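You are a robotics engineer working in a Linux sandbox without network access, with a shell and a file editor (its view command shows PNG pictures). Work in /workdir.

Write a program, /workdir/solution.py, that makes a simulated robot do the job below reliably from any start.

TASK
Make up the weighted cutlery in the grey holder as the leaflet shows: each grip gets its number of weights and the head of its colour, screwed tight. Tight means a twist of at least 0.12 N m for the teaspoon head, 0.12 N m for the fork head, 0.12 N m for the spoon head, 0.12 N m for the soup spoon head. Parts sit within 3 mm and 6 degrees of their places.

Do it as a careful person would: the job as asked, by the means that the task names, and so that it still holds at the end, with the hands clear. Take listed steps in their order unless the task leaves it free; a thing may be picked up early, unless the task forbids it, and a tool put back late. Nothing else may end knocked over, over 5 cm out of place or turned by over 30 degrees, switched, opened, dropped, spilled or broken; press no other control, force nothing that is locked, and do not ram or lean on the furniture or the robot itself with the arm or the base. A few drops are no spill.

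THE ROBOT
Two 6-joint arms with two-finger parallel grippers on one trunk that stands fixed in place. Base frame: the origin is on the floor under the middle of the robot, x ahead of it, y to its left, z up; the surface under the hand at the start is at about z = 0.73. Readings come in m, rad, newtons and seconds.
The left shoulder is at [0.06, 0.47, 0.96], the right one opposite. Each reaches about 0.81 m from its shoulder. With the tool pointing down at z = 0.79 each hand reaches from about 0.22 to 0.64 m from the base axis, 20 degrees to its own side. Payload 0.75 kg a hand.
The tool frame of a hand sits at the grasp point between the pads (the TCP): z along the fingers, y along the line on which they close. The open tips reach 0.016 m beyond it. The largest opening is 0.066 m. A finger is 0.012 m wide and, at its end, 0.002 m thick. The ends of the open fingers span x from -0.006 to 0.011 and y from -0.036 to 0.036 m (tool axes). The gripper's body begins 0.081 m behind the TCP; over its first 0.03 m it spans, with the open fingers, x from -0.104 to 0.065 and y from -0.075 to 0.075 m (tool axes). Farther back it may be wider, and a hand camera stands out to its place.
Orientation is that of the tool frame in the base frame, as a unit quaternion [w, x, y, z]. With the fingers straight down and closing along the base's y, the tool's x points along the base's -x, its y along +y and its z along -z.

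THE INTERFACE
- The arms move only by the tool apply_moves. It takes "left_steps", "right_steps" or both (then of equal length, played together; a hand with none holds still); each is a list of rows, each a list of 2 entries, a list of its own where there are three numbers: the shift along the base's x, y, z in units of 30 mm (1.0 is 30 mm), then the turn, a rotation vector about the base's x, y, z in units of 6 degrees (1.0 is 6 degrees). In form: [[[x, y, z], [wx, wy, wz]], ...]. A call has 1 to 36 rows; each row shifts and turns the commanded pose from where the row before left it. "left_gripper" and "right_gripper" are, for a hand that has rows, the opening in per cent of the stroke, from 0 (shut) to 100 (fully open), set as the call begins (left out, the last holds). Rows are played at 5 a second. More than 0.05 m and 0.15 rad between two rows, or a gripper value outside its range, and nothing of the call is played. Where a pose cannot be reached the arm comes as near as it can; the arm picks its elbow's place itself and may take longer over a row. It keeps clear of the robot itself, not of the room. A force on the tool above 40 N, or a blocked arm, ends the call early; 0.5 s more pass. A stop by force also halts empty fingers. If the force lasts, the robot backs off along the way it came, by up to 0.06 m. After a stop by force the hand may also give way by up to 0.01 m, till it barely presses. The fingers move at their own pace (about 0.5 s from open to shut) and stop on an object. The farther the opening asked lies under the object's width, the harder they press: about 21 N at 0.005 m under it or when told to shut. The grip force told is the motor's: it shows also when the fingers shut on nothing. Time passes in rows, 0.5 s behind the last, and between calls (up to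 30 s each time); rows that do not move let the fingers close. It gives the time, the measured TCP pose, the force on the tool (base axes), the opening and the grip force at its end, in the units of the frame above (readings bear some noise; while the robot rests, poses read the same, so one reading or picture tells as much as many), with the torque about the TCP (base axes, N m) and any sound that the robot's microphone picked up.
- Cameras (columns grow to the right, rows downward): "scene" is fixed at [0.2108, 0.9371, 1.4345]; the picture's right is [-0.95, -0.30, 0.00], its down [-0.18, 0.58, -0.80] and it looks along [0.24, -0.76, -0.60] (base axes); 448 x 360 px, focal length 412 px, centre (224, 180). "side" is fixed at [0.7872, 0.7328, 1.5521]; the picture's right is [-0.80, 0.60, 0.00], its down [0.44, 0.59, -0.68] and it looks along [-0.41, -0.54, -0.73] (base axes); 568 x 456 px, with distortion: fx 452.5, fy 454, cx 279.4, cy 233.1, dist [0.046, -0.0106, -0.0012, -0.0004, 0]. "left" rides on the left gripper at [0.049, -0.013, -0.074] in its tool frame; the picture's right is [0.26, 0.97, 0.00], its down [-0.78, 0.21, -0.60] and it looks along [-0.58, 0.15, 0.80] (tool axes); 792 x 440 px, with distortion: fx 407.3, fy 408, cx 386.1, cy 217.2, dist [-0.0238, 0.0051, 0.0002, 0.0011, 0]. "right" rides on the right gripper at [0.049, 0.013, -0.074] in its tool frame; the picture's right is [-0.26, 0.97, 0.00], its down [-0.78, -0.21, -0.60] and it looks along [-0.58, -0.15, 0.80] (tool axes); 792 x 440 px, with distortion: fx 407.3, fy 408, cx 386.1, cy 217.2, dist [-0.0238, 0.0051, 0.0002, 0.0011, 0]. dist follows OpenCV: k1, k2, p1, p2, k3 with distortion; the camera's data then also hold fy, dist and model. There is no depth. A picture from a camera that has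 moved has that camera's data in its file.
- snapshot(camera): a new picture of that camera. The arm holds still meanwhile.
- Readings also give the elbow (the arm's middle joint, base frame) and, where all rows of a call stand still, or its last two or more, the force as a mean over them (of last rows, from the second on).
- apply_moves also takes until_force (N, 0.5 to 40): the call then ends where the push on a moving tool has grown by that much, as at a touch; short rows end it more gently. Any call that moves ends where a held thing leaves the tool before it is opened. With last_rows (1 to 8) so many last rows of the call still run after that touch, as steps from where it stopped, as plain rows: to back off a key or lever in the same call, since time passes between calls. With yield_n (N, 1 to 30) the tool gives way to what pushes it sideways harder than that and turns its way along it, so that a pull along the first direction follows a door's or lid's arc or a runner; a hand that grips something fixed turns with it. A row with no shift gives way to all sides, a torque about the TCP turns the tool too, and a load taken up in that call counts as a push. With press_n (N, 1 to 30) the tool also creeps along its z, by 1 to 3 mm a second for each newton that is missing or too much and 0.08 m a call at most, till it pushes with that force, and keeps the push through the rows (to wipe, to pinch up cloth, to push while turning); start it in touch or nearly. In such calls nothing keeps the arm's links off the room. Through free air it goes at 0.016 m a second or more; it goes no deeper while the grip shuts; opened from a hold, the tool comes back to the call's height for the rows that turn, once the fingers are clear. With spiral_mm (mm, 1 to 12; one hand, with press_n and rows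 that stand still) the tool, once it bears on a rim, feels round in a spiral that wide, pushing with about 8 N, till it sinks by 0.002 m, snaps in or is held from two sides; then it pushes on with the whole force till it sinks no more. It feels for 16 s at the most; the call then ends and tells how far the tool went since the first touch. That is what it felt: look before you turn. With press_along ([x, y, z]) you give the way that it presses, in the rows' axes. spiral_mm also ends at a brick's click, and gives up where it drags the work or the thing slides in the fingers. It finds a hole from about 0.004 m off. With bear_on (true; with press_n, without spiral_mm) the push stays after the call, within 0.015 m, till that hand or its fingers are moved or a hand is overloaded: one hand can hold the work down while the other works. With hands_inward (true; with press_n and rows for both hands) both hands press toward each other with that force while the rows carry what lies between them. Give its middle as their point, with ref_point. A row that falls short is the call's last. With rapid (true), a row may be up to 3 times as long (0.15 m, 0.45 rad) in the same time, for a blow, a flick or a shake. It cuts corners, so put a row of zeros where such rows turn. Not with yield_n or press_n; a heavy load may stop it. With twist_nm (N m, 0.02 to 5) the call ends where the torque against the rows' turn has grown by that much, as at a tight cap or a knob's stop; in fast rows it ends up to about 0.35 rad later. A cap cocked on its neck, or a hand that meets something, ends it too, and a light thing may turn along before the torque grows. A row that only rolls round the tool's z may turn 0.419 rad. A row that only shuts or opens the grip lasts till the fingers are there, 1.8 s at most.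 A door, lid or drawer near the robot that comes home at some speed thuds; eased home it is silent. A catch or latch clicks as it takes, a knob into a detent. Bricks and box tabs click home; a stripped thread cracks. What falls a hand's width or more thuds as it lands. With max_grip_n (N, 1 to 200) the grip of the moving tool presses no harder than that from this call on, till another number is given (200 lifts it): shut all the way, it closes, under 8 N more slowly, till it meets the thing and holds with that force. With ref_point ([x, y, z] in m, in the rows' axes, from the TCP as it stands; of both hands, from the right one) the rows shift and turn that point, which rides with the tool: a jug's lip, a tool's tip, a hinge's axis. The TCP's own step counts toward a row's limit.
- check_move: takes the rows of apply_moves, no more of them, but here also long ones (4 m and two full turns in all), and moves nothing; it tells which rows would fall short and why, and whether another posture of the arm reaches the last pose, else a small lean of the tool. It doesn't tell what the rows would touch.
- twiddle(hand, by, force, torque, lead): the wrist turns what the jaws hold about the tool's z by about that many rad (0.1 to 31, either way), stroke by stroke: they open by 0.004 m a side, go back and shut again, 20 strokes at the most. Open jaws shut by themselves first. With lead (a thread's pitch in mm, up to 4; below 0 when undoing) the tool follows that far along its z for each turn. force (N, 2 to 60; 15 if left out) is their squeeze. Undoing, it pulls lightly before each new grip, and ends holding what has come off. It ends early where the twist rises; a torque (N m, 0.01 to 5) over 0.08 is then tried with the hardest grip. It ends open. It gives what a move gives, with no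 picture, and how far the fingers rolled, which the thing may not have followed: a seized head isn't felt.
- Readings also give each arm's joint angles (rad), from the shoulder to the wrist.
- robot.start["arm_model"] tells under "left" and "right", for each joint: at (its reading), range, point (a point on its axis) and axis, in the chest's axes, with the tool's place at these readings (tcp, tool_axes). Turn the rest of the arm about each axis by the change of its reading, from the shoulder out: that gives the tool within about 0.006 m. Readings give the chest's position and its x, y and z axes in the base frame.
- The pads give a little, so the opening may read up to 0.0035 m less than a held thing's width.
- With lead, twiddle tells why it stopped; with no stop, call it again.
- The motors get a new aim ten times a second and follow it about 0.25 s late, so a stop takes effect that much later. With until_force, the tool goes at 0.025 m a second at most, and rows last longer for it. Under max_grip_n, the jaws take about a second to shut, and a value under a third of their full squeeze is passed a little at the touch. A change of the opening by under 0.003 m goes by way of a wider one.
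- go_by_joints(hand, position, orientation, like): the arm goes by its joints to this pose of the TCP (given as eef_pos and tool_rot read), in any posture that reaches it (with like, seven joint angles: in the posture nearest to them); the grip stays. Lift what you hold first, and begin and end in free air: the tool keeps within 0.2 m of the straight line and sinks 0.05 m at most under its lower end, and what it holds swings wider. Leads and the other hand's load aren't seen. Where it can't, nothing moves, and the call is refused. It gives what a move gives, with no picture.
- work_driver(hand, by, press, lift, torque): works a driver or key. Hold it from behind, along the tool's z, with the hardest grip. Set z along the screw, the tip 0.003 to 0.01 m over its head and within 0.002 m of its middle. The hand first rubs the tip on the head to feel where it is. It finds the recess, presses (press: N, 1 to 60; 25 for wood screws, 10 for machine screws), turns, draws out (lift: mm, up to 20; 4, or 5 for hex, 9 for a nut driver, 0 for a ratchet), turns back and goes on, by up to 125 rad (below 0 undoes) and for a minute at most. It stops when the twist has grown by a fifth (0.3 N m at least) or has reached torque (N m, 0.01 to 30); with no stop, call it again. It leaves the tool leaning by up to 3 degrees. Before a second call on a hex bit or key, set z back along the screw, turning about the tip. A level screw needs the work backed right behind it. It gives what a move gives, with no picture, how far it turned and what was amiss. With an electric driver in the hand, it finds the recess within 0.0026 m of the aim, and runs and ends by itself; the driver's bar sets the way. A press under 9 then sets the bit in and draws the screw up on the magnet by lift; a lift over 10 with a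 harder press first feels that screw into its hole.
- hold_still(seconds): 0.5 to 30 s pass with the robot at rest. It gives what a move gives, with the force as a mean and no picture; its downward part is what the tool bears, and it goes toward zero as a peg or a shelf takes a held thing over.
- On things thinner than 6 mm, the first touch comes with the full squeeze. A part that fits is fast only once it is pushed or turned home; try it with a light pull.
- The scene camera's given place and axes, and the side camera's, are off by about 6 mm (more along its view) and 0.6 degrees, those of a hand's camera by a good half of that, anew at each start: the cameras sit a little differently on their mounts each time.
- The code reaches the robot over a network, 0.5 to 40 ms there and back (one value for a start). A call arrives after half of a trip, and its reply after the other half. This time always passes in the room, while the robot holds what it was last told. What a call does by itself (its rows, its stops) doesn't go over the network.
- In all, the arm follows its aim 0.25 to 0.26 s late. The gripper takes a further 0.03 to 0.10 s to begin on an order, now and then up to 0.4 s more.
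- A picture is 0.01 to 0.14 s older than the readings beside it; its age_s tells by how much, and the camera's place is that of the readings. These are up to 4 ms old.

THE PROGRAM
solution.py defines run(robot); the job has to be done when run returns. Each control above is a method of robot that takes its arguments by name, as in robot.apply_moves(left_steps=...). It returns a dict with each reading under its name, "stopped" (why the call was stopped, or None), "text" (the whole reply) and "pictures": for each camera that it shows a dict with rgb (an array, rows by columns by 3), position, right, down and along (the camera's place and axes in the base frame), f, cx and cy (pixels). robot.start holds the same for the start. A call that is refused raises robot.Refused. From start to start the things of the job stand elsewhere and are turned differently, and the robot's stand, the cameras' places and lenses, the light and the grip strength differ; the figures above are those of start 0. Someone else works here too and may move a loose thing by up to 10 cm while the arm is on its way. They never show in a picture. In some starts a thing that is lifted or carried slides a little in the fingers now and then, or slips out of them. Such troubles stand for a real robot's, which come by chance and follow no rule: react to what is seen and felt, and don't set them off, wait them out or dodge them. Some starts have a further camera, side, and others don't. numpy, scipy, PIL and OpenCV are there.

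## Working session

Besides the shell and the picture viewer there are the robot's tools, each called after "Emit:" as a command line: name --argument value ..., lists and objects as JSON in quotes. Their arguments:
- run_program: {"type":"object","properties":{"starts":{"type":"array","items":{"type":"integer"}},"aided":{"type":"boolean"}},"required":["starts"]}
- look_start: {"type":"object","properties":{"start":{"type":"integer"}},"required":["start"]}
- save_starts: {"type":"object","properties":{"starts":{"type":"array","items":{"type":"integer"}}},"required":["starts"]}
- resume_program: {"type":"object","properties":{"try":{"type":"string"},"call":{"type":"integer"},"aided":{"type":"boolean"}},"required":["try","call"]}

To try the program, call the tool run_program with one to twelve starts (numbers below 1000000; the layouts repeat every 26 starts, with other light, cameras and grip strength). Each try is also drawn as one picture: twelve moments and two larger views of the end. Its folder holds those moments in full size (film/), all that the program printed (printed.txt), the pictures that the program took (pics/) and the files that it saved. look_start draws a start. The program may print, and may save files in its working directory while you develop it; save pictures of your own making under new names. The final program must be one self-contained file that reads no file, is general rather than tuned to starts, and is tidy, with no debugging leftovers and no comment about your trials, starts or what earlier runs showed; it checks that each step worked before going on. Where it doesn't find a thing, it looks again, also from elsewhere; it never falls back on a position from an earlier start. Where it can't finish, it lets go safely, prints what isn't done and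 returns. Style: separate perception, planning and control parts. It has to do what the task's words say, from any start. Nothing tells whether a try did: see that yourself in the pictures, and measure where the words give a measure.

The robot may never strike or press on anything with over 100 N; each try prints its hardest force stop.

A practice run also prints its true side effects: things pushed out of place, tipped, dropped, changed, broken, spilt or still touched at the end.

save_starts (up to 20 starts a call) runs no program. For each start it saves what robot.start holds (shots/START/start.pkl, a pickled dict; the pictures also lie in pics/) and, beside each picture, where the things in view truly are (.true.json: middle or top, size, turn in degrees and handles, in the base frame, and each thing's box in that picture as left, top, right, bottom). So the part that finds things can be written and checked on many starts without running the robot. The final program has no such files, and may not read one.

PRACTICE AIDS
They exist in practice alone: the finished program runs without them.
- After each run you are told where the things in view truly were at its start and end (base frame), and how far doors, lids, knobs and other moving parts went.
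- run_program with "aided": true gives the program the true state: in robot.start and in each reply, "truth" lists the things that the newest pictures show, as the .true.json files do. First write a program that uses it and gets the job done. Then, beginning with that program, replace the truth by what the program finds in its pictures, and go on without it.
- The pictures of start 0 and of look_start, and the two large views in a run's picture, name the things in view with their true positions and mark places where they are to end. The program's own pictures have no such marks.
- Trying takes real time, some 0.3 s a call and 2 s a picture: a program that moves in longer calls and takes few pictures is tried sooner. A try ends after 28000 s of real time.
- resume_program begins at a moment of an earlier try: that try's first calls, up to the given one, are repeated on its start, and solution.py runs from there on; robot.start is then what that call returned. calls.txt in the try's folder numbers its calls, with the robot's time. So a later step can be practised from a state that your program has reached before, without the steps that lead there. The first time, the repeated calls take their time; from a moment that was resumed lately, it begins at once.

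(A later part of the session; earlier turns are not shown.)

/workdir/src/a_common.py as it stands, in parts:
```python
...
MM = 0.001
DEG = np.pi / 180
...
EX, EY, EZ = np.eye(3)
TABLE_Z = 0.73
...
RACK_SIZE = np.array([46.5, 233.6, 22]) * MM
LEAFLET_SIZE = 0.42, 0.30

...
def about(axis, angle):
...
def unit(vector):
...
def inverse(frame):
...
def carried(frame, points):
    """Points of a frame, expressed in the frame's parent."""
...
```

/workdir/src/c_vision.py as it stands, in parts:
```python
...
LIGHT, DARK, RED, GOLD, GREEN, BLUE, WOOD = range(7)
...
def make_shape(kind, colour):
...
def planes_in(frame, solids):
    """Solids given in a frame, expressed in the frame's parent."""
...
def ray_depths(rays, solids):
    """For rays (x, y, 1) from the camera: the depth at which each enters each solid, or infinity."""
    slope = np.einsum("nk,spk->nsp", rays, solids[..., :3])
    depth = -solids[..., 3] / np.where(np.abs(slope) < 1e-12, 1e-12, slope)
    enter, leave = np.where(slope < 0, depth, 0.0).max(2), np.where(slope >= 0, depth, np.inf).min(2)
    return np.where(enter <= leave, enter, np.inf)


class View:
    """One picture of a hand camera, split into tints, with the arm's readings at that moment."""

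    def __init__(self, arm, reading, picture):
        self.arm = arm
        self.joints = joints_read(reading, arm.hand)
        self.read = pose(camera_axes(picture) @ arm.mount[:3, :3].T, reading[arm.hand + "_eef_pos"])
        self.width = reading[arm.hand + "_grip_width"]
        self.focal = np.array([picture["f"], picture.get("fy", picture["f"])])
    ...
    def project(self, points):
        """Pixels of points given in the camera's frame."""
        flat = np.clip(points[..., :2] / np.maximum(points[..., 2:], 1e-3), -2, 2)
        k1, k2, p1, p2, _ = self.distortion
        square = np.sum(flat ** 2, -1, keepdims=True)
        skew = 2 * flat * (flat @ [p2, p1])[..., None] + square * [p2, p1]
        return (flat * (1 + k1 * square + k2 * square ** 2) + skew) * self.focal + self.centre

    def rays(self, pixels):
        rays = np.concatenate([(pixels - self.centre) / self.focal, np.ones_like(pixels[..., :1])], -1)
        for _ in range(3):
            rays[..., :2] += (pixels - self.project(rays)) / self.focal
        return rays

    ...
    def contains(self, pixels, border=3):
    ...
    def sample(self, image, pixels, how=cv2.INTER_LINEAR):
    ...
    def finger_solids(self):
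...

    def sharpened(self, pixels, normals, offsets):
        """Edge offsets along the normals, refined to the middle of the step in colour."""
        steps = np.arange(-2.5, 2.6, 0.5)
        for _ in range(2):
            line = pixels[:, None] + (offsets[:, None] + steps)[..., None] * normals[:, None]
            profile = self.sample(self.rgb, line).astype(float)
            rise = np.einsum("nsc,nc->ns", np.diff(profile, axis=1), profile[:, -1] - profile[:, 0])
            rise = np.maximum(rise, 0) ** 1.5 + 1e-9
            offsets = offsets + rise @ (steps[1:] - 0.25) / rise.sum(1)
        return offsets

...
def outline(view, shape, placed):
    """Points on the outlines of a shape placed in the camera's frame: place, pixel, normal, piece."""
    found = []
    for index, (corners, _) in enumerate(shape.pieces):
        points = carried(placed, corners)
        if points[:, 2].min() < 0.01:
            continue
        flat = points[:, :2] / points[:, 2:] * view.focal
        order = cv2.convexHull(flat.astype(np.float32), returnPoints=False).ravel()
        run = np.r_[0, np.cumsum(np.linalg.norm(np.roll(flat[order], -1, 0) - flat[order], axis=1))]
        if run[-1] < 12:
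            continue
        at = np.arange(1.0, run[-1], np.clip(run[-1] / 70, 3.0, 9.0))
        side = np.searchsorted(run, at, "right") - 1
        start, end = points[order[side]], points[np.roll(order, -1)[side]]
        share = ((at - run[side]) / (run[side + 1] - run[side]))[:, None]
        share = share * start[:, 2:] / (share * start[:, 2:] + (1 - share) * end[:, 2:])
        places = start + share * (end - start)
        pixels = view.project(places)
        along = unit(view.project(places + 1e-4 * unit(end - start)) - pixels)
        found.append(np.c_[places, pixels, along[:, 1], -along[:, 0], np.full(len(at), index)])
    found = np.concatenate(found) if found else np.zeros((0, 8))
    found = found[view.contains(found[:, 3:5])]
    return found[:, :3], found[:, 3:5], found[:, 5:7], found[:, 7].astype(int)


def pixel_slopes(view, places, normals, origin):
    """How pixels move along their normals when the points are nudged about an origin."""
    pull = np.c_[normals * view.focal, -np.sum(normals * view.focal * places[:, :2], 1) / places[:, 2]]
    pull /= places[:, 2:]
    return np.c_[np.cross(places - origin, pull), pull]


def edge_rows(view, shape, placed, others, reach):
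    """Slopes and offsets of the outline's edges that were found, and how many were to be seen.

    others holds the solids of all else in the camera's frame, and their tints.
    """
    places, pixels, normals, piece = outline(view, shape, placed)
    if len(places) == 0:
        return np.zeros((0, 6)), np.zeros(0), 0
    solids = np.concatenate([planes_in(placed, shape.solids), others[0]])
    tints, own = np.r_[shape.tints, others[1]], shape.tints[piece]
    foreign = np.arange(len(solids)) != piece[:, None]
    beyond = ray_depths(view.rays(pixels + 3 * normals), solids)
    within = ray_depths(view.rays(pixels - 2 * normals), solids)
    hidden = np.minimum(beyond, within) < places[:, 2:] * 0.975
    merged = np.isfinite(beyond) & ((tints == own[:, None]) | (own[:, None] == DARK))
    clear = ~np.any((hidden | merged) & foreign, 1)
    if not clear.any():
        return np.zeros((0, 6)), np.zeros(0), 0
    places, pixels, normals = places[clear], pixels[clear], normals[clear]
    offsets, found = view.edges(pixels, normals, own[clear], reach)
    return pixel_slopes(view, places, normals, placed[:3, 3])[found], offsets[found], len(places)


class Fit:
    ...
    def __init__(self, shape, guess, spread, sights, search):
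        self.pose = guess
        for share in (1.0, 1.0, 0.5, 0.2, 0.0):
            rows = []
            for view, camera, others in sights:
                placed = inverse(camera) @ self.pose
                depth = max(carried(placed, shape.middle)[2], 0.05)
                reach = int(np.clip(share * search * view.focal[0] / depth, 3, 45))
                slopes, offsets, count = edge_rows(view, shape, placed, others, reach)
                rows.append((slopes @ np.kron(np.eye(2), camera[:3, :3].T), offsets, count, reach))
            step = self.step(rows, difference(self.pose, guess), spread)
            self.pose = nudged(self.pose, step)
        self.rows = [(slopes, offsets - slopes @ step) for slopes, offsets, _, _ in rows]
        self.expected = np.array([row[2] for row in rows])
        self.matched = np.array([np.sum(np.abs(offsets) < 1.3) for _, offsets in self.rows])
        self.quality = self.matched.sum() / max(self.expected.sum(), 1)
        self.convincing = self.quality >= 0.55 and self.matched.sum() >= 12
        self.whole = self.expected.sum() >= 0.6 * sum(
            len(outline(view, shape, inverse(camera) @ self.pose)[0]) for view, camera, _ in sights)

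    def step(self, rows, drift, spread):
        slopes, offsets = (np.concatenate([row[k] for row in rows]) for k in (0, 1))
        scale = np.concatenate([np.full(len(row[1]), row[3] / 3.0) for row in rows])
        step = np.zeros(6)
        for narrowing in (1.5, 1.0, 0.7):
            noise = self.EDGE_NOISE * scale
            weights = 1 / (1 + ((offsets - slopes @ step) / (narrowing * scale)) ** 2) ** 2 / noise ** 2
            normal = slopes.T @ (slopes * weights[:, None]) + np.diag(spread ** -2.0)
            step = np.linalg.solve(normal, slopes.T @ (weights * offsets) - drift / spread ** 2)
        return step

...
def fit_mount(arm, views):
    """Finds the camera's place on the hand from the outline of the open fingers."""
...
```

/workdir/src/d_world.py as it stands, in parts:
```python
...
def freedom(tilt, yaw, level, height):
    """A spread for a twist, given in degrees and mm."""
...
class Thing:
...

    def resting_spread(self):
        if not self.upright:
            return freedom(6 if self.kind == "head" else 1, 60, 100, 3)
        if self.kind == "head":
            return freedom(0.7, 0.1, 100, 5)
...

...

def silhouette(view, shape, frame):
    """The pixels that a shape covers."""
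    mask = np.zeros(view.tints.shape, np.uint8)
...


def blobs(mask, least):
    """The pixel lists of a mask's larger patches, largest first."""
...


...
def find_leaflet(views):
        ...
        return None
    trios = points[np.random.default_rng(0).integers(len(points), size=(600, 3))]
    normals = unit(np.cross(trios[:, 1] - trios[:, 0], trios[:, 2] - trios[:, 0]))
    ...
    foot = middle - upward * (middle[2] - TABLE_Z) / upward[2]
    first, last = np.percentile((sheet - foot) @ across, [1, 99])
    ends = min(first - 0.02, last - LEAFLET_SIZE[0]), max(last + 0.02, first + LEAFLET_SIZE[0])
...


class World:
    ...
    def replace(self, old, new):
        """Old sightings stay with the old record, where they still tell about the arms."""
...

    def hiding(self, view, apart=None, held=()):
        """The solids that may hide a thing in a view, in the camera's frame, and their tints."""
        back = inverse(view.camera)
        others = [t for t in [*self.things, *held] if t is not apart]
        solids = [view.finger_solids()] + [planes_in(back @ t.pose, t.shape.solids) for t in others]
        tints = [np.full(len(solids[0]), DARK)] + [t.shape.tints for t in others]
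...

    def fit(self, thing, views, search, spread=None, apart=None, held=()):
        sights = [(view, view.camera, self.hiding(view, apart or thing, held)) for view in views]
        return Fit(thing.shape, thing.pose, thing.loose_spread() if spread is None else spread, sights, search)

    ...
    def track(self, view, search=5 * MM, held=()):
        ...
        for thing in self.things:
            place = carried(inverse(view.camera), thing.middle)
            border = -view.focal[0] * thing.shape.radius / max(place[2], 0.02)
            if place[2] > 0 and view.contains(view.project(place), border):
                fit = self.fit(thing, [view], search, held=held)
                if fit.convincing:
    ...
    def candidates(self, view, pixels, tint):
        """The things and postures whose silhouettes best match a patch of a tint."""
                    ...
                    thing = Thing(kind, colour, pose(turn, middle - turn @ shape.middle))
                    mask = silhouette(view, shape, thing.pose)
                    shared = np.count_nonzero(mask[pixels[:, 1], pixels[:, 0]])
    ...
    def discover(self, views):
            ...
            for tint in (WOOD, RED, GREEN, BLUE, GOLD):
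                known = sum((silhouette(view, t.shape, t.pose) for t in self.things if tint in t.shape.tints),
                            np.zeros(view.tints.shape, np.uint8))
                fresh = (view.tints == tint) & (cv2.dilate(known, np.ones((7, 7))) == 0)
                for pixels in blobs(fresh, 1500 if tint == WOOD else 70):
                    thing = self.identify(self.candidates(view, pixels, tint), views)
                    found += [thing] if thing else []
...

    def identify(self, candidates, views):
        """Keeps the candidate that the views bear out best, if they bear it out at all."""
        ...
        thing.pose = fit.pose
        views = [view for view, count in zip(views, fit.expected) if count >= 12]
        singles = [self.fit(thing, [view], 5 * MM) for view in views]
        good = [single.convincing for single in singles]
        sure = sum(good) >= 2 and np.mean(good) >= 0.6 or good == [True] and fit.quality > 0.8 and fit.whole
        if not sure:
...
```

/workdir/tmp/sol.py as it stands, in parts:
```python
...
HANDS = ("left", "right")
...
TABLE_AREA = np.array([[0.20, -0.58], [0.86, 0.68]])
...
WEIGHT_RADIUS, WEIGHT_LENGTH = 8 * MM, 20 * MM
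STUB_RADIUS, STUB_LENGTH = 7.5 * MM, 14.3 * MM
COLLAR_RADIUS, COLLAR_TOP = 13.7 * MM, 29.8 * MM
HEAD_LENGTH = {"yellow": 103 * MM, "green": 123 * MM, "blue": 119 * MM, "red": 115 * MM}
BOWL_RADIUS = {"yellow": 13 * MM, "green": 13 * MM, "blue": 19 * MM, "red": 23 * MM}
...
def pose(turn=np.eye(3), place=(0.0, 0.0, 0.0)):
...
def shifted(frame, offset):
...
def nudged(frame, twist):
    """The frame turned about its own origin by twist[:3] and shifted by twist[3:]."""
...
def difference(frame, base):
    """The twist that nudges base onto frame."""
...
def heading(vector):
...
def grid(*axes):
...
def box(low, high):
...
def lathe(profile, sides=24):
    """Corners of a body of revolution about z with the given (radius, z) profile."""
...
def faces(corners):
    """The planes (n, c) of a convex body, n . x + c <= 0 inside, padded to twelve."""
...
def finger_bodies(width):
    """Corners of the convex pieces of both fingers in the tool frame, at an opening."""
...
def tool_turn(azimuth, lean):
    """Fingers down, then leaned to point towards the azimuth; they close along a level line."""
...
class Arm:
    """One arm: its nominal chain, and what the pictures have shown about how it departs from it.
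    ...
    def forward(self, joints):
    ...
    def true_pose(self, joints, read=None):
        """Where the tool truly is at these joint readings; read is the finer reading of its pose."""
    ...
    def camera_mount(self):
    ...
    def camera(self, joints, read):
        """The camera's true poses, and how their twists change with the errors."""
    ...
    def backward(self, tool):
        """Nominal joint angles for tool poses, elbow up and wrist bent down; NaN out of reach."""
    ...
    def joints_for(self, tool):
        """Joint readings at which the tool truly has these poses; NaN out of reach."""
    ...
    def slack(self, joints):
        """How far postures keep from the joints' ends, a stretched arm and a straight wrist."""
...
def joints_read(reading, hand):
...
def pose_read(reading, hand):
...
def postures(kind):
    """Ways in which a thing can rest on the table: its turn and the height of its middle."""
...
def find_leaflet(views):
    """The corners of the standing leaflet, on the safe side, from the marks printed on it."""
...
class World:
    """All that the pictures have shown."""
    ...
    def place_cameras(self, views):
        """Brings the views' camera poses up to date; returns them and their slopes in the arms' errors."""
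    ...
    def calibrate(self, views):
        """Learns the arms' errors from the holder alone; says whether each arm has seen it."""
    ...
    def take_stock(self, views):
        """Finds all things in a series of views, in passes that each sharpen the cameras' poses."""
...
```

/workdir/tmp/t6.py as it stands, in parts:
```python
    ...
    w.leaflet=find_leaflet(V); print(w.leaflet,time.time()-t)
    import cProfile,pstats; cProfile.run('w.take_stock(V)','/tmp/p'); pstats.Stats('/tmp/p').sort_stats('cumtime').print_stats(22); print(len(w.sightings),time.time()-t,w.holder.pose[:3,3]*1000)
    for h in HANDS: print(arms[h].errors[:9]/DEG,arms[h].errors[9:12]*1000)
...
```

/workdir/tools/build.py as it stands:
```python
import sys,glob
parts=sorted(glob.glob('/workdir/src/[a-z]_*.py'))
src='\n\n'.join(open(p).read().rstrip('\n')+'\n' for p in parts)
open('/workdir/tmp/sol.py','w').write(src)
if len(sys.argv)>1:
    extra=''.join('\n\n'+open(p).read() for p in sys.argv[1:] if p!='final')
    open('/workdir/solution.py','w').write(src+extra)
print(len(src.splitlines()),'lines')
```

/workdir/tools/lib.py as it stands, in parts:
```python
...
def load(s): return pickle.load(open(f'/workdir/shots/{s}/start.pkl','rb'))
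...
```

```bash
cd /workdir && python3 - <<'EOF'
s=open('/workdir/src/d_world.py').read()
a=s.index("    trios = points["); b=s.index("    first, last = np.percentile")
s=s[:a]+'''    turns = about(EZ, np.arange(-45, 45.1, 1.0) * DEG) @ about(EY, LEAFLET_LEAN)
    depths = np.sort(turns[..., 0] @ points.T)
    counts = np.array([np.searchsorted(row, row + 8 * MM) - np.arange(len(row)) for row in depths])
    best, start = np.unravel_index(counts.argmax(), counts.shape)
    normal, across, upward = turns[best].T
    sheet = points[np.abs(points @ normal - depths[best, start] - 4 * MM) < 5 * MM]
    if len(sheet) < 30:
        return None
    foot = sheet.mean(0) - upward * (sheet[:, 2].mean() - TABLE_Z) / upward[2]
'''+s[b:]
s=s.replace('''    def hiding(self, view, apart=None, held=()):
        """The solids that may hide a thing in a view, in the camera's frame, and their tints."""
        back = inverse(view.camera)
        others = [t for t in [*self.things, *held] if t is not apart]
''','''    def hiding(self, view, thing, apart, held):
        """The solids that may hide a thing in a view, in the camera's frame, and their tints."""
        back = inverse(view.camera)
        others = [t for t in [*self.things, *held] if t is not thing and t is not apart and t.overlaps(thing, view)]
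''').replace("self.hiding(view, apart or thing, held)","self.hiding(view, thing, apart, held)")
s=s.replace('''    def resting_spread(self):''','''    def cone(self, view):
        """The direction of the thing from a camera and the angle within which it lies."""
        offset = self.middle - view.camera[:3, 3]
        return unit(offset), np.arcsin(min((self.shape.radius + 5 * MM) / np.linalg.norm(offset), 1.0))

    def overlaps(self, other, view):
        (own, own_angle), (their, their_angle) = self.cone(view), other.cone(view)
        return own @ their > np.cos(own_angle + their_angle)

    def may_show_in(self, view):
        place = carried(inverse(view.camera), self.middle)
        return place[2] > 0 and view.contains(view.project(place),
                                              -view.focal[0] * self.shape.radius / max(place[2], 0.02))

    def resting_spread(self):''')
s=s.replace('''            place = carried(inverse(view.camera), thing.middle)
            border = -view.focal[0] * thing.shape.radius / max(place[2], 0.02)
            if place[2] > 0 and view.contains(view.project(place), border):
''','''            if thing.may_show_in(view):
''')
s=s.replace('''                    thing = self.identify(self.candidates(view, pixels, tint), views)''','''                    thing = self.identify(self.candidates(view, pixels, tint), view, views)''')
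a=s.index("    def identify(self"); b=s.index("        views = [view for view, count in zip")
s=s[:a]+'''    def identify(self, candidates, source, views):
        """Keeps the candidate that the views bear out best, if they bear it out at all."""
        trials = []
        for thing in candidates:
            spread = np.minimum(thing.spread, freedom(6, 20, 15, 5))
            first = self.fit(thing, [source], 7 * MM, spread)
            if first.convincing:
                thing.pose = first.pose
                showing = [view for view in views if view is source or thing.may_show_in(view)]
                trials.append((thing, showing, self.fit(thing, showing, 6 * MM, spread)))
        if not trials:
            return None
        thing, views, fit = max(trials, key=lambda trial: trial[2].quality + 0.05 * trial[0].upright)
        thing.pose = fit.pose
'''+s[b:]
s=s.replace('''                known = sum((silhouette(view, t.shape, t.pose) for t in self.things if tint in t.shape.tints),
                            np.zeros(view.tints.shape, np.uint8))
''','''                known = silhouette(view, [t for t in self.things if tint in t.shape.tints])
''').replace("mask = silhouette(view, shape, thing.pose)","mask = silhouette(view, [thing])")
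a=s.index("def silhouette("); b=s.index("def blobs(")
s=s[:a]+'''def silhouette(view, things):
    """The pixels that these things cover."""
    mask, back = np.zeros(view.tints.shape, np.uint8), inverse(view.camera)
    for points in (carried(back @ thing.pose, corners) for thing in things for corners, _ in thing.shape.pieces):
        if points[:, 2].min() > 0.01:
            hull = cv2.convexHull(np.round(view.project(points) * 4).astype(np.int32))
            cv2.fillConvexPoly(mask, hull, 1, shift=2)
    return mask


'''+s[b:]
s=s.replace("good == [True] and fit.quality > 0.8 and fit.whole","good == [True] and singles[0].beyond_doubt")
open('/workdir/src/d_world.py','w').write(s)

s=open('/workdir/src/a_common.py').read()
s=s.replace("LEAFLET_SIZE = 0.42, 0.30","LEAFLET_SIZE, LEAFLET_LEAN = (0.42, 0.30), 30 * DEG")
open('/workdir/src/a_common.py','w').write(s)

s=open('/workdir/src/c_vision.py').read()
a=s.index("    slope = np.einsum(\"nk,spk"); b=s.index("class View:")
s=s[:a]+'''    planes = solids.transpose(1, 0, 2).astype(np.float32)
    slope = planes[..., :3] @ rays.T.astype(np.float32) + np.float32(1e-12)
    depth = -planes[..., 3:] / slope
    enter, leave = np.where(slope < 0, depth, 0).max(0), np.where(slope > 0, depth, np.inf).min(0)
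    return np.where(enter <= leave, enter, np.inf).T


'''+s[b:]
a=s.index("        flat = np.clip(points[..., :2]"); b=s.index("    def rays(self")
s=s[:a]+'''        depth = np.maximum(points[..., 2], 1e-3)
        x, y = points[..., 0] / depth, points[..., 1] / depth
        k1, k2, p1, p2, _ = self.distortion
        square = np.minimum(x * x + y * y, 4.0)
        scale = 1 + square * (k1 + k2 * square) + 2 * (p2 * x + p1 * y)
        return np.stack([x * scale + p2 * square, y * scale + p1 * square], -1) * self.focal + self.centre

'''+s[b:]
a=s.index("        places = start + share * (end - start)"); b=s.index("def pixel_slopes")
s=s[:a]+'''        found.append(np.c_[start + share * (end - start), end - start, np.full(len(at), index)])
    found = np.concatenate(found) if found else np.zeros((0, 7))
    pixels = view.project(found[:, :3])
    found, pixels = found[view.contains(pixels)], pixels[view.contains(pixels)]
    along = unit(view.project(found[:, :3] + 1e-4 * unit(found[:, 3:6])) - pixels)
    return found[:, :3], pixels, along[:, ::-1] * [1, -1], found[:, 6].astype(int)


'''+s[b:]
s=s.replace('''    beyond = ray_depths(view.rays(pixels + 3 * normals), solids)
    within = ray_depths(view.rays(pixels - 2 * normals), solids)
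''','''    rays, outward = places / places[:, 2:], np.c_[normals / view.focal, np.zeros(len(normals))]
    beyond, within = ray_depths(rays + 3 * outward, solids), ray_depths(rays - 2 * outward, solids)
''')
a=s.index("        self.whole ="); b=s.index("    def step(self")
s=s[:a]+'''        self.beyond_doubt = self.quality >= 0.8 and self.matched.sum() >= min(60, 0.6 * sum(
            len(outline(view, shape, inverse(camera) @ self.pose)[0]) for view, camera, _ in sights))

'''+s[b:]
s=s.replace("for share in (1.0, 1.0, 0.5, 0.2, 0.0):","for share in (1.0, 0.7, 0.3, 0.0):")
open('/workdir/src/c_vision.py','w').write(s)
EOF
sed -i 's/print_stats(22)/print_stats(14)/; s/(22,)/(22,12)/; s/,True))/))/' tmp/t6.py; ./py tmp/t6.py | cut -c1-250 | grep -v '^$'
```

```text
15 True 13 2.428135395050049 [471.13  73.76 730.  ]
[-0.32 -0.22  0.46  0.25  0.21  4.42  0.01 -0.01 -0.06] [ 1.89 -2.97 -0.49]
[ 1.56  0.06 -0.34 -5.09 -0.25  1.58  0.02 -0.08  0.26] [-1.84  2.91 -3.96]
[[ 0.66 -0.15  0.73]
 [ 0.81 -0.15  0.99]
 [ 0.66  0.3   0.73]
 [ 0.81  0.3   0.99]] 5.8566906452178955
Mon Dec 21 16:56:41 2026    /tmp/p
         6893837 function calls (6883900 primitive calls) in 25.781 seconds
   Ordered by: cumulative time
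   List reduced from 391 to 14 due to restriction <14>
   ncalls  tottime  percall  cumtime  percall filename:lineno(function)
        1    0.000    0.000   25.782   25.782 {built-in method builtins.exec}
        1    0.000    0.000   25.782   25.782 <string>:1(<module>)
        1    0.002    0.002   25.782   25.782 /workdir/tmp/sol.py:945(take_stock)
      789    0.015    0.000   21.745    0.028 /workdir/tmp/sol.py:781(fit)
      789    0.366    0.000   19.276    0.024 /workdir/tmp/sol.py:517(__init__)
        2    0.057    0.029   14.876    7.438 /workdir/tmp/sol.py:846(discover)
     6052    0.890    0.000   13.659    0.002 /workdir/tmp/sol.py:485(edge_rows)
      141    0.007    0.000   11.927    0.085 /workdir/tmp/sol.py:858(identify)
       30    0.009    0.000   10.417    0.347 /workdir/tmp/sol.py:793(track)
     6889    1.681    0.000    7.102    0.001 /workdir/tmp/sol.py:453(outline)
     4644    0.375    0.000    2.492    0.001 /workdir/tmp/sol.py:440(edges)
     1513    0.059    0.000    2.441    0.002 /workdir/tmp/sol.py:773(hiding)
      141    0.116    0.001    2.176    0.015 /workdir/tmp/sol.py:827(candidates)
    18648    0.129    0.000    1.995    0.000 /workdir/tmp/sol.py:645(overlaps)
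160 31.669811964035034 [470.16  72.95 730.27]
[-0.22 -0.18  0.44  0.24  0.14  4.5   0.01  0.01 -0.08] [ 1.75 -3.26  0.8 ]
[ 1.51 -0.04 -0.26 -5.02 -0.14  1.56  0.01 -0.07 -0.37] [-1.5   3.47 -4.12]
[4, 10, 4, 1, 1] lying ['green head'] yellow grip [-0.7 -2.6 -0. ] yaw -0; brass weight [ 0.2 -1.8  0. ] yaw 0; green grip [-0.2 -2.   0. ] yaw 0; brass weight [-0.5 -2.   0.1] yaw 0; brass weight [ 0.5 -1.8 -0.2] yaw 0; blue grip [-0.5  1.5 -0. ] ya
[0.03 0.02 0.02 0.15 0.16 0.1 ]
[[ 0.66 -0.16  0.73]
 [ 0.81 -0.16  0.99]
 [ 0.66  0.3   0.73]
 [ 0.81  0.3   0.99]]
15 True 14 2.1288654804229736 [471.97  77.63 730.  ]
[ 1.03  0.11 -0.08 -3.62 -0.15 -2.39  0.01 -0.13  0.1 ] [-1.22 -1.48 -2.47]
[-0.14  0.03  0.13  0.53 -0.4  -2.76  0.02 -0.03  0.57] [1.11 1.52 0.4 ]
[[ 0.64 -0.23  0.73]
 [ 0.79 -0.25  0.99]
 [ 0.7   0.22  0.73]
 [ 0.85  0.2   0.99]] 5.393953561782837
Mon Dec 21 16:57:24 2026    /tmp/p
         7182598 function calls (7172415 primitive calls) in 33.135 seconds
   Ordered by: cumulative time
   List reduced from 374 to 14 due to restriction <14>
   ncalls  tottime  percall  cumtime  percall filename:lineno(function)
        1    0.000    0.000   33.136   33.136 {built-in method builtins.exec}
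        1    0.000    0.000   33.136   33.136 <string>:1(<module>)
        1    0.002    0.002   33.136   33.136 /workdir/tmp/sol.py:945(take_stock)
      838    0.018    0.000   27.538    0.033 /workdir/tmp/sol.py:781(fit)
      838    0.465    0.001   24.418    0.029 /workdir/tmp/sol.py:517(__init__)
        2    0.076    0.038   21.161   10.580 /workdir/tmp/sol.py:846(discover)
     6188    1.174    0.000   17.577    0.003 /workdir/tmp/sol.py:485(edge_rows)
      144    0.008    0.000   16.781    0.117 /workdir/tmp/sol.py:858(identify)
       30    0.008    0.000   11.461    0.382 /workdir/tmp/sol.py:793(track)
     7056    2.077    0.000    8.697    0.001 /workdir/tmp/sol.py:453(outline)
     5187    0.520    0.000    3.414    0.001 /workdir/tmp/sol.py:440(edges)
      144    0.195    0.001    3.299    0.023 /workdir/tmp/sol.py:827(candidates)
     1547    0.080    0.000    3.087    0.002 /workdir/tmp/sol.py:773(hiding)
    12104    2.125    0.000    2.599    0.000 /workdir/tmp/sol.py:358(ray_depths)
176 38.554492235183716 [471.66  77.63 730.27]
[ 0.96  0.17 -0.24 -3.63 -0.19 -2.39  0.01 -0.07  0.15] [-1.87 -1.99 -1.47]
[-0.15  0.05 -0.02  0.58 -0.25 -2.84 -0.    0.02 -0.03] [ 1.83  2.16 -0.53]
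[4, 9, 4, 1, 1] lying [] yellow grip [ 0.5  2.9 -0.1] yaw -0; brass weight [ 0.9  3.1 -0.1] yaw 0; green grip [ 0.5  2.4 -0. ] yaw 0; brass weight [ 1.1  2.4 -0.1] yaw 0; brass weight [ 1.7  3.2 -0.1] yaw 0; blue grip [1.4 2.2 0. ] yaw -0; brass weig
[0.02 0.02 0.03 0.1  0.09 0.09]
[[ 0.64 -0.23  0.73]
 [ 0.79 -0.25  0.99]
 [ 0.7   0.22  0.73]
 [ 0.85  0.2   0.99]]
```

```bash
cd /workdir && ./py - <<'EOF'
from lib import *
ims=[load(s)['pictures']['side']['rgb'] for s in range(26) if 'side' in load(s)['pictures']][:2]
sheet(ims,2,'tmp/a.png',1.3)
print(load(0)['arm_model']['left'])
EOF
```

```text
{'at': [0.52255, 0.26005, 0.0, 1.44478, 0.00122, 1.45264, 0.51836], 'range': [[-3.05433, 3.05433], [-1.81514, 1.22173], [0.0, 0.0], [0.03491, 3.10669], [-3.05433, 3.05433], [-1.8326, 2.19911], [-3.05433, 3.05433]], 'point': [[0.06, 0.47, -0.0481], [0.06, 0.47, 0.0], [0.06, 0.47, 0.0], [0.1767, 0.4028, 0.2746], [0.3485, 0.3039, 0.2479], [0.4344, 0.2544, 0.2345], [0.4328, 0.2551, 0.1298]], 'axis': [[0.0, 0.0, -1.0], [0.4991, 0.8666, 0.0], [0.0, 0.0, 0.0], [0.4991, 0.8666, 0.0], [-0.8588, 0.4946, 0.1337], [0.4989, 0.8666, -0.0013], [0.0144, -0.0068, 0.9999]], 'slides': [False, False, False, False, False, False, False], 'tcp': [0.4315, 0.2558, 0.0348], 'tool_axes': [[-0.9999, 0.0032, 0.0137], [0.0033, 1.0, 0.0068], [-0.0136, 0.0068, -0.9999]]}
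```

View /workdir/tmp/a.png

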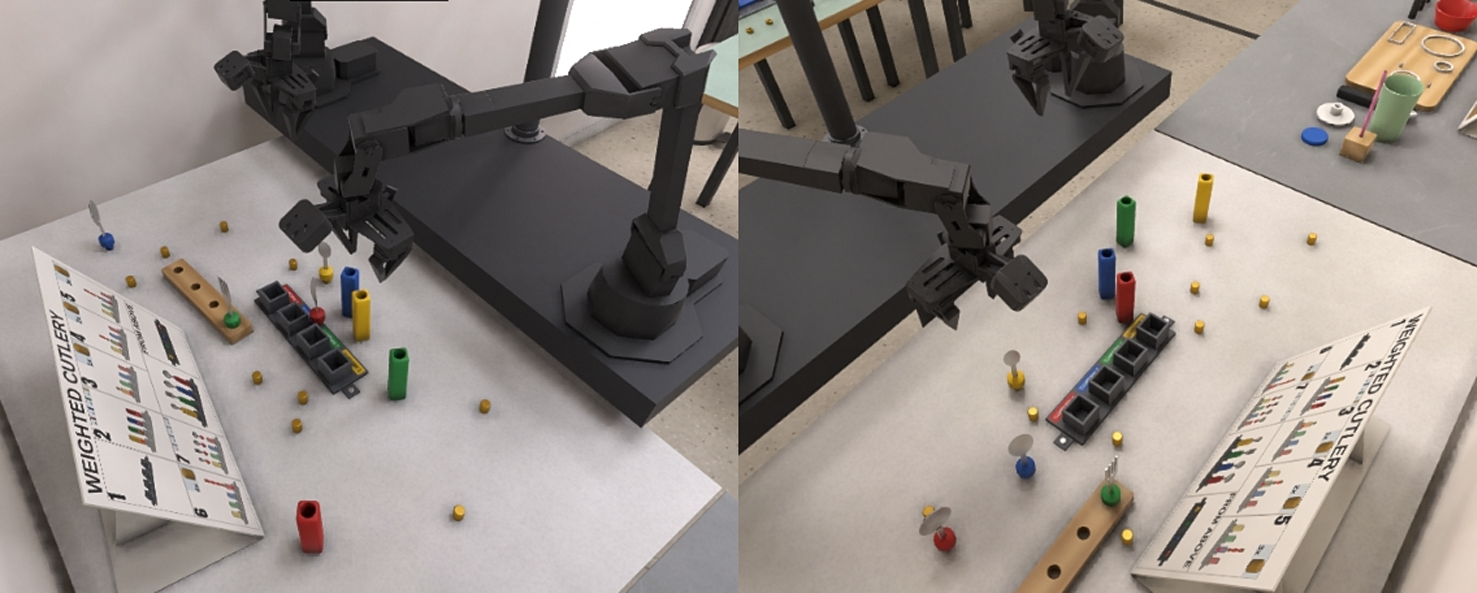

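```bash
cd /workdir && ./py - <<'EOF'
from lib import *
p=load(0)['pictures']['side']
for uv,z in(((640/1.3,398/1.3),.833),((641/1.3,425/1.3),.78),((641/1.3,425/1.3),.79),((245/1.3,92/1.3),.833)):
    d=np.array([(uv[0]-p['cx'])/p['f'],(uv[1]-p['cy'])/p['fy'],1]); d[:2]/=1+.046*(d[:2]**2).sum(); d=d@np.array([p['right'],p['down'],p['along']])
    print(p['position']+d*(z-p['position'][2])/d[2])
EOF
cat > src/e_planning.py <<'EOF'
# ======================================================================================
# Planning: clearances, routes and viewpoints
# ======================================================================================

OPEN = 66 * MM
PLATFORM_FRONT, PLATFORM_TOP = 0.205, 0.84
HAND_BOXES = [box(np.multiply(low, MM), np.multiply(high, MM)) for low, high in (
    ([-104, -75, -150], [65, 75, -81]), ([35, -28, -95], [63, 28, -66]), ([-50, -50, -245], [50, 50, -150]))]
BODY_MARGIN = 4 * MM


def skin(corners, spacing):
    """Points on the faces of the box around some corners."""
    low, high = corners.min(0), corners.max(0)
    points = grid(*[np.linspace(a, b, int(np.ceil((b - a) / spacing)) + 1) for a, b in zip(low, high)])
    return points[np.any((points == low) | (points == high), 1)]


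def head_profiles(colour):
    """(radius, z) profiles of the room that a head's stub, collar, stem and bowl take up as it turns."""
    top, wide = HEAD_LENGTH[colour], BOWL_RADIUS[colour]
    neck = 58 * MM
    bowl = [(max(wide * np.sin(a) ** 0.7, 4 * MM), neck + (top - neck) * (1 - np.cos(a)) / 2)
            for a in np.linspace(0, 3.14, 9)]
    if colour == "green":
        bowl = [(5 * MM, neck)] + [(wide, z) for z in np.linspace(neck + 16 * MM, top, 7)]
    return ([(STUB_RADIUS, z) for z in np.linspace(0, STUB_LENGTH, 3)],
            [(COLLAR_RADIUS, z) for z in np.linspace(STUB_LENGTH, COLLAR_TOP, 3)],
            [(5 * MM, z) for z in np.linspace(COLLAR_TOP, neck, 5)], bowl)


@functools.cache
def bulk(kind, colour):
    """A thing as clouds of surface points, one for each convex part."""
    if kind == "head":
        return [lathe(profile, 14) for profile in head_profiles(colour)]
    if kind == "weight":
        return [lathe([(WEIGHT_RADIUS, z) for z in np.linspace(0, WEIGHT_LENGTH, 4)], 10)]
    shape = make_shape(kind, colour)
    return [skin(corners, 7.5 * MM) for corners, tint in shape.pieces if kind != "holder" or tint == DARK]


def surface(thing):
    return carried(thing.pose, np.concatenate(bulk(thing.kind, thing.colour)))


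def bounding_planes(corners):
    """Twelve planes around a cloud of points that is roughly round about z."""
    normals = np.r_[lathe([(1, 0)], 8), [EZ, -EZ, EZ, -EZ]]
    return np.c_[normals, -(corners @ normals.T).max(0)]


class Figure:
    """The hand at an opening, with what it holds, as convex solids in the tool frame."""

    def __init__(self, width, load=None, held_at=None):
        pieces = finger_bodies(width) + HAND_BOXES
        solids = [faces(corners) for corners in pieces]
        margins = [0, 0, 0, 0] + [BODY_MARGIN] * len(HAND_BOXES)
        self.corners = np.concatenate(pieces)
        self.margins = np.repeat(margins, 8)
        for cloud in bulk(load.kind, load.colour) if load else []:
            solids.append(planes_in(held_at, bounding_planes(cloud)))
            margins.append(0)
            self.corners = np.r_[self.corners, carried(held_at, cloud)]
        self.margins = np.r_[self.margins, np.zeros(len(self.corners) - len(self.margins))]
        self.solids = np.array(solids) - np.multiply.outer(margins, [0, 0, 0, 1])[:, None]


class Room:
    """What there is to keep clear of."""

    def __init__(self, world, apart=(), extra=()):
        clouds = [surface(thing) for thing in [*world.things, *extra] if thing not in apart]
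        if world.leaflet is not None:
            corner, sides = world.leaflet[0], world.leaflet[[1, 2]] - world.leaflet[0]
            clouds.append(corner + grid(np.linspace(0, 1, 22), np.linspace(0, 1, 32)) @ sides)
        self.points = np.concatenate(clouds + [np.zeros((0, 3))])

    def clearance(self, figure, tools):
        """For each tool pose, the least distance from the figure to anything, up to 50 mm."""
        corners = carried(tools, figure.corners)
        x, y, z = np.moveaxis(corners, -1, 0)
        fixed = np.minimum(np.minimum(z - TABLE_Z, np.maximum(x - PLATFORM_FRONT, z - PLATFORM_TOP)),
                           np.maximum(TABLE_AREA[1, 1] + 0.03 - y, z - 1.0))
        least = np.minimum((fixed - figure.margins).min(1), 0.05)
        planes = figure.solids.transpose(1, 0, 2).reshape(-1, 4).astype(np.float32)
        for k, tool in enumerate(tools):
            low, high = corners[k].min(0) - least[k], corners[k].max(0) + least[k]
            near = self.points[np.all((self.points > low) & (self.points < high), 1)]
            if len(near) and least[k] > 0:
                local = carried(inverse(tool), near).astype(np.float32)
                depths = (planes[:, :3] @ local.T + planes[:, 3:]).reshape(12, -1)
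                least[k] = min(least[k], depths.max(0).min())
        return least


def line(start, end, step=0.01):
    """Tool poses along the straight way from one pose to another, both included."""
    twist = difference(end, start)
    count = int(max(np.linalg.norm(twist[3:]) / step, np.linalg.norm(twist[:3]) / (5 * step))) + 2
    return nudged(start, np.outer(np.linspace(0, 1, count), twist))


def joint_line(start, end):
    return np.linspace(start, end, int(np.abs(end - start).max() / 0.04) + 2)


def route(arm, room, figure, start, goal, wanted=0.02):
    """The lowest clear way between two postures, as legs of joint angles: up, across and down."""
    ends = arm.true_pose(np.array([start, goal]))
    at_ends = room.clearance(figure, ends) - 1 * MM
    for level in ends[:, 2, 3].min() + np.arange(0, 0.33, 0.025):
        for pull in (0.0, 0.5):
            legs = []
            for joints, end in zip((start, goal), ends):
                inward = unit((arm.shoulder - end[:3, 3]) * [1, 1, 0])
                rise = max(level - end[2, 3], 0.0)
                leg = arm.joints_for(line(end, shifted(end, rise * (EZ + pull * inward)))) if rise else joints[None]
                legs.append(np.r_[joints[None], leg[1:]])
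            if any(len(leg) > 1 and arm.slack(leg[1:]).min() < -0.05 for leg in legs):
                continue
            legs = [legs[0], joint_line(legs[0][-1], legs[1][-1]), legs[1][::-1]]
            tools = arm.true_pose(np.concatenate(legs))
            apart = np.linalg.norm(difference(tools[:, None], ends) * [0.1, 0.1, 0.1, 1, 1, 1], axis=-1)
            needed = np.minimum((at_ends + 0.2 * np.maximum(apart - 0.025, 0)).min(1), wanted)
            if all(np.all(room.clearance(figure, tools[k::4]) >= needed[k::4]) for k in (2, 0, 1, 3)):
                return [leg for leg in legs if len(leg) > 1]
    return None


def parking(arm):
    """A posture that keeps the hand high and out of the other arm's way."""
    return arm.joints_for(pose(tool_turn(0.0, 0.0), arm.shoulder + [0.24, 0.03 * np.sign(arm.shoulder[1]), 0.09]))


class Lookout:
    """Chooses high viewpoints for an arm's camera that show what has been seen least."""

    def __init__(self, arm):
        self.arm = arm
        side = np.sign(arm.shoulder[1])
        choices = grid(np.arange(0.24, 0.6, 0.08), side * np.arange(-0.04, 0.6, 0.09), [1.0, 1.07],
                       np.array([-100, -50, 0, 50, 100]) * DEG, np.array([-25, -5, 15]) * DEG)
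        azimuth = heading(choices[:, :2] - arm.shoulder[:2]) + choices[:, 3]
        joints = arm.joints_for(pose(tool_turn(azimuth, choices[:, 4]), choices[:, :3]))
        self.postures = joints[arm.slack(joints) > 0.15]
        self.used = np.zeros((0, 6))

    def shown(self, sample, points, joints):
        """How well each posture would show each point, judged with the fingers of a sample view."""
        cameras = self.arm.true_pose(joints) @ self.arm.camera_mount()
        places = carried(inverse(cameras), points)
        pixels = sample.project(places)
        free = sample.sample(sample.free_of_fingers(), pixels, cv2.INTER_NEAREST)
        distance = np.linalg.norm(places, axis=-1)
        steep = (cameras[:, None, 2, 3] - points[:, 2]) / distance
        return free * sample.contains(pixels, 15) * (places[..., 2] > 0) * np.minimum(0.42 * steep / distance, 1)

    def choose(self, room, sample, points, need):
        """The next posture, and how well it shows each point."""
        shown = self.shown(sample, points, self.postures)
        novelty = np.min([np.full(len(self.postures), 1.5)]
                         + [np.linalg.norm((self.postures - used) * [2, 1, 1, 1, 1, 0.5], axis=1)
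                            for used in self.used], 0)
        for k in np.argsort(-(shown @ need) * novelty ** 0.5):
            if room.clearance(Figure(OPEN), self.arm.true_pose(self.postures[k][None]))[0] > 0.03:
                self.used = np.r_[self.used, self.postures[k][None]]
                return self.postures[k], shown[k]
EOF
python3 - <<'EOF'
s=open('/workdir/src/c_vision.py').read()
s=s.replace('''    def sharpened(self''','''    def free_of_fingers(self):
        """A mask of the pixels that are well clear of the fingers."""
        coarse = grid(np.arange(0, self.size[1], 8.0), np.arange(0, self.size[0], 8.0))[:, ::-1] + 4
        free = np.isinf(ray_depths(self.rays(coarse), self.finger_solids())).all(1)
        free = cv2.erode(free.reshape(-1, len(range(0, self.size[0], 8))).astype(np.uint8), np.ones((5, 5)))
        return cv2.resize(free, None, fx=8, fy=8, interpolation=cv2.INTER_NEAREST)

    def sharpened(self''',1)
open('/workdir/src/c_vision.py','w').write(s)
EOF
cat > tmp/t7.py <<'EOF'
from off import *
L=pickle.load(open(f'/workdir/runs/004_start22/log.pkl','rb')); st=L[0]
arms={h:Arm(h,st) for h in HANDS}; ims=[]
for h in HANDS:
    v=View(arms[h],st,st['pictures'][h]); print(fit_mount(arms[h],[v]))
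    rays=v.rays(grid(np.arange(440.),np.arange(792.))[:,::-1]); m=np.isfinite(ray_depths(rays,v.finger_solids())).any(1).reshape(440,792)
    im=v.rgb.copy(); im[m,0]=im[m,0]//2+100; im[v.free_of_fingers()>0,2]//=2; ims.append(im)
    print(len(Lookout(arms[h]).postures),parking(arms[h]))
sheet(ims,2,'/workdir/tmp/a.png')
EOF
./py tmp/t7.py
```

```text
[0.17899692 0.58528043 0.833     ]
[0.17380426 0.60406226 0.78      ]
[0.18174877 0.60572963 0.79      ]
[ 0.1934148  -0.54583012  0.833     ]
True
843 [-0.12 -0.39  1.99  0.    1.54 -0.12]
True
843 [-0.12 -0.39  1.99  0.    1.54 -0.12]
```

View /workdir/tmp/a.png

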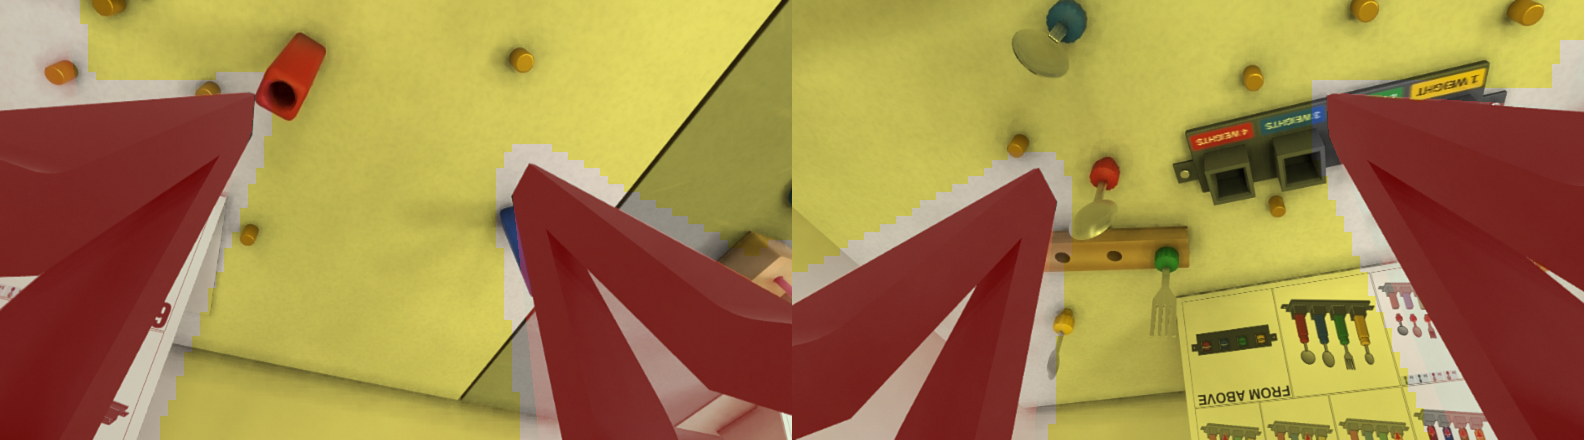

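```bash
cd /workdir && df -h . | tail -1; sed -i 's/PLATFORM_FRONT, PLATFORM_TOP = 0.205, 0.84/PLATFORM_FRONT, PLATFORM_TOP = 0.19, 0.84/' src/e_planning.py
cat > src/f_control.py <<'EOF'
# ======================================================================================
# Control
# ======================================================================================

class Setback(Exception):
    """A step did not go as planned."""


class Hand:
    """Moves one arm along paths of joint readings.

    Each joint trails its command by its friction band, so the command leads by that band in the
    direction of travel. What offset remains is taken from the last reading.
    """

    ROW_SHIFT, ROW_TURN = 0.03, 6 * DEG

    def __init__(self, robot, arm):
        self.robot, self.arm, self.name = robot, arm, arm.hand
        self.reading = robot.start
        self.command = pose_read(self.reading, self.name)
        self.band = np.zeros(6)
        self.lead = np.zeros(6)

    @property
    def joints(self):
        """The joint angles that give the pose as it is read, which is finer than their own reading."""
        fine = self.arm.backward(pose_read(self.reading, self.name))
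        coarse = joints_read(self.reading, self.name)
        return fine if np.abs(fine - coarse).max() < 0.05 else coarse

    @property
    def tool(self):
        return self.arm.true_pose(self.joints)

    @property
    def width(self):
        return self.reading[self.name + "_grip_width"]

    def send(self, poses, opening=None, **options):
        """Plays commanded poses as rows; says whether they all ran."""
        if opening is not None:
            options[self.name + "_gripper"] = float(np.clip(100 * opening / OPEN, 0, 100))
        for first in range(0, len(poses), 36):
            part = poses[first:first + 36]
            twists = difference(part, np.r_[self.command[None], part[:-1]])
            rows = [[list(t[3:] / self.ROW_SHIFT), list(t[:3] / self.ROW_TURN)] for t in twists]
            self.reading = self.robot.apply_moves(**{self.name + "_steps": rows}, **options)
            self.command = part[-1]
            if self.reading["stopped"] or "out of reach" in self.reading["text"]:
                self.command, self.lead = pose_read(self.reading, self.name), np.zeros(6)
                return False
        return True

    def follow(self, path, pace=1.0, rest=0, **options):
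        """Goes along a path that begins where the arm is; at pace 1 a row is 40 mm or 7.5 degrees."""
        now = self.joints
        path = np.r_[now[None], path[1:]]
        tools = self.arm.forward(path)
        steps = np.linalg.norm(difference(tools[1:], tools[:-1]).reshape(-1, 2, 3), axis=2)
        run = np.r_[0, np.cumsum((steps / [7.5 * DEG, 0.04]).max(1))] / pace
        count = int(np.ceil(run[-1])) + 2 * (run[-1] > 1.5)
        speeds = np.minimum(np.minimum(np.arange(count), np.arange(count)[::-1]) + 1, 3)
        aims = np.transpose([np.interp(run[-1] * np.cumsum(speeds) / speeds.sum(), run, q) for q in path.T])
        offset = self.arm.backward(self.command) - now - self.lead
        commands = []
        for before, aim in zip([now, *aims], aims):
            self.lead = np.where(np.abs(aim - before) > 0.0005, np.sign(aim - before) * self.band, self.lead)
            commands.append(aim + np.nan_to_num(offset) + self.lead)
        return self.send(self.arm.forward(np.array(commands + commands[-1:] * rest)), **options)

    def look(self):
        picture = self.robot.snapshot(camera=self.name)
        self.reading = {**self.reading, **picture}
        return View(self.arm, self.reading, picture["pictures"][self.name])
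EOF
cat > src/g_job.py <<'EOF'
# ======================================================================================
# The job
# ======================================================================================

class Workshop:
    """The two hands and what they know of the table."""

    def __init__(self, robot):
        self.arms = {name: Arm(name, robot.start) for name in HANDS}
        self.hands = {name: Hand(robot, arm) for name, arm in self.arms.items()}
        self.world = World(self.arms)
        self.lookouts = {name: Lookout(arm) for name, arm in self.arms.items()}
        self.samples = {name: View(arm, robot.start, robot.start["pictures"][name])
                        for name, arm in self.arms.items()}

    def travel(self, hand, goal, figure=None, room=None, pace=1.0):
        legs = route(hand.arm, room or Room(self.world), figure or Figure(OPEN), hand.joints, goal)
        if legs is None:
            raise Setback("no clear way")
        for leg in legs:
            if not hand.follow(leg, pace, rest=leg is legs[-1]):
                raise Setback("the arm was stopped on its way")

    def take(self, name):
        """Parks the other hand and gives the named one."""
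        for other, hand in self.hands.items():
            if other != name and np.abs(hand.joints - parking(hand.arm)).max() > 0.2:
                self.travel(hand, parking(hand.arm))
        return self.hands[name]

    def look_over(self, name, points, count, fading=0.35):
        """Pictures from above that together show the points best."""
        hand, need, views = self.take(name), np.ones(len(points)), []
        for _ in range(count):
            posture, shown = self.lookouts[name].choose(Room(self.world), self.samples[name], points, need)
            need *= fading ** shown
            self.travel(hand, posture)
            views.append(hand.look())
        return views

    def survey(self):
        table = grid(*[np.arange(low + 0.05, high - 0.05, 0.03) for low, high in TABLE_AREA.T], [TABLE_Z])
        views = []
        for name in HANDS:
            own = table[table[:, 1] * np.sign(self.arms[name].shoulder[1]) > -0.12]
            views += self.look_over(name, own, 6)
            fit_mount(self.arms[name], views[-6:])
        self.world.place_cameras(views)
        self.world.calibrate(views)
        for name in HANDS[::-1]:
            views += self.look_over(name, surface(self.world.holder)[::12], 2, 1.0)
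        self.world.calibrate(views)
        self.world.leaflet = find_leaflet(views)
        self.world.take_stock(views)
        return views
EOF
cat > tools/dev.py <<'EOF'
# ---- development only ----
import pickle, time, traceback
np.set_printoptions(precision=2, suppress=True, linewidth=200)
LOG = []
class Rec:
    def __init__(s, robot):
        s._r = robot; s.start = robot.start; s.Refused = robot.Refused; s._log('start', {}, robot.start)
    def _log(s, name, kw, r):
        d = {k: v for k, v in r.items() if k != 'pictures'}
        d['pictures'] = {c: {**p, 'rgb': cv2.imencode('.png', p['rgb'])[1] if name == 'start' else None} for c, p in r.get('pictures', {}).items()}
        d['call'] = name; d['kw'] = kw; LOG.append(d)
    def __getattr__(s, name):
        f = getattr(s._r, name)
        def call(**kw):
            r = f(**kw); s._log(name, kw, r); return r
        return call
def dump(**kw):
    pickle.dump(LOG, open('log.pkl', 'wb')); pickle.dump(kw, open('extra.pkl', 'wb'))
def state(w):
    return dict(things=[(t.kind, t.colour, t.pose, t.seated) for t in w.things], leaflet=w.leaflet, errors={h: a.errors for h, a in w.arms.items()})
EOF
cat > tmp/e1.py <<'EOF'
def run(robot):
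    robot = Rec(robot); t0 = time.time(); F = []
    w = Workshop(robot)
    try:
        w.survey()
        print('survey', time.time() - t0, [len([x for x in w.world.things if x.kind == k]) for k in ('grip', 'weight', 'head', 'rack')], [str(x) for x in w.world.things if not x.upright])
        for name in HANDS:
            h = w.take(name); a = h.arm
            for r, lean in ((0.33, 0), (0.58, 45)):
                az = -np.sign(a.shoulder[1]) * 0.6
                q = a.joints_for(pose(tool_turn(az, lean * DEG), a.shoulder + [r * np.cos(az), r * np.sin(az), 0.02]))
                w.travel(h, q)
                for d in (0.04, 0, -0.04, 0, 0.004, 0.008, 0.012, 0.016):
                    h.send(np.array([a.forward(q + d)] * 1))
                    q1 = h.joints; F.append((name, r, d, q + d - q1, h.reading[name + '_force'], h.reading[name + '_torque']))
                    if d in (0.04, -0.04):
                        h.reading = robot.hold_still(seconds=2); F.append((name, r, 'w', q + d - h.joints, h.reading[name + '_force'], h.reading[name + '_torque']))
    except Exception:
        traceback.print_exc()
    dump(F=F, **state(w.world))
EOF
python3 tools/build.py tools/dev.py tmp/e1.py
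```

```text
/dev/vda        252G  1.9G   80G   3% /
1264 lines
```

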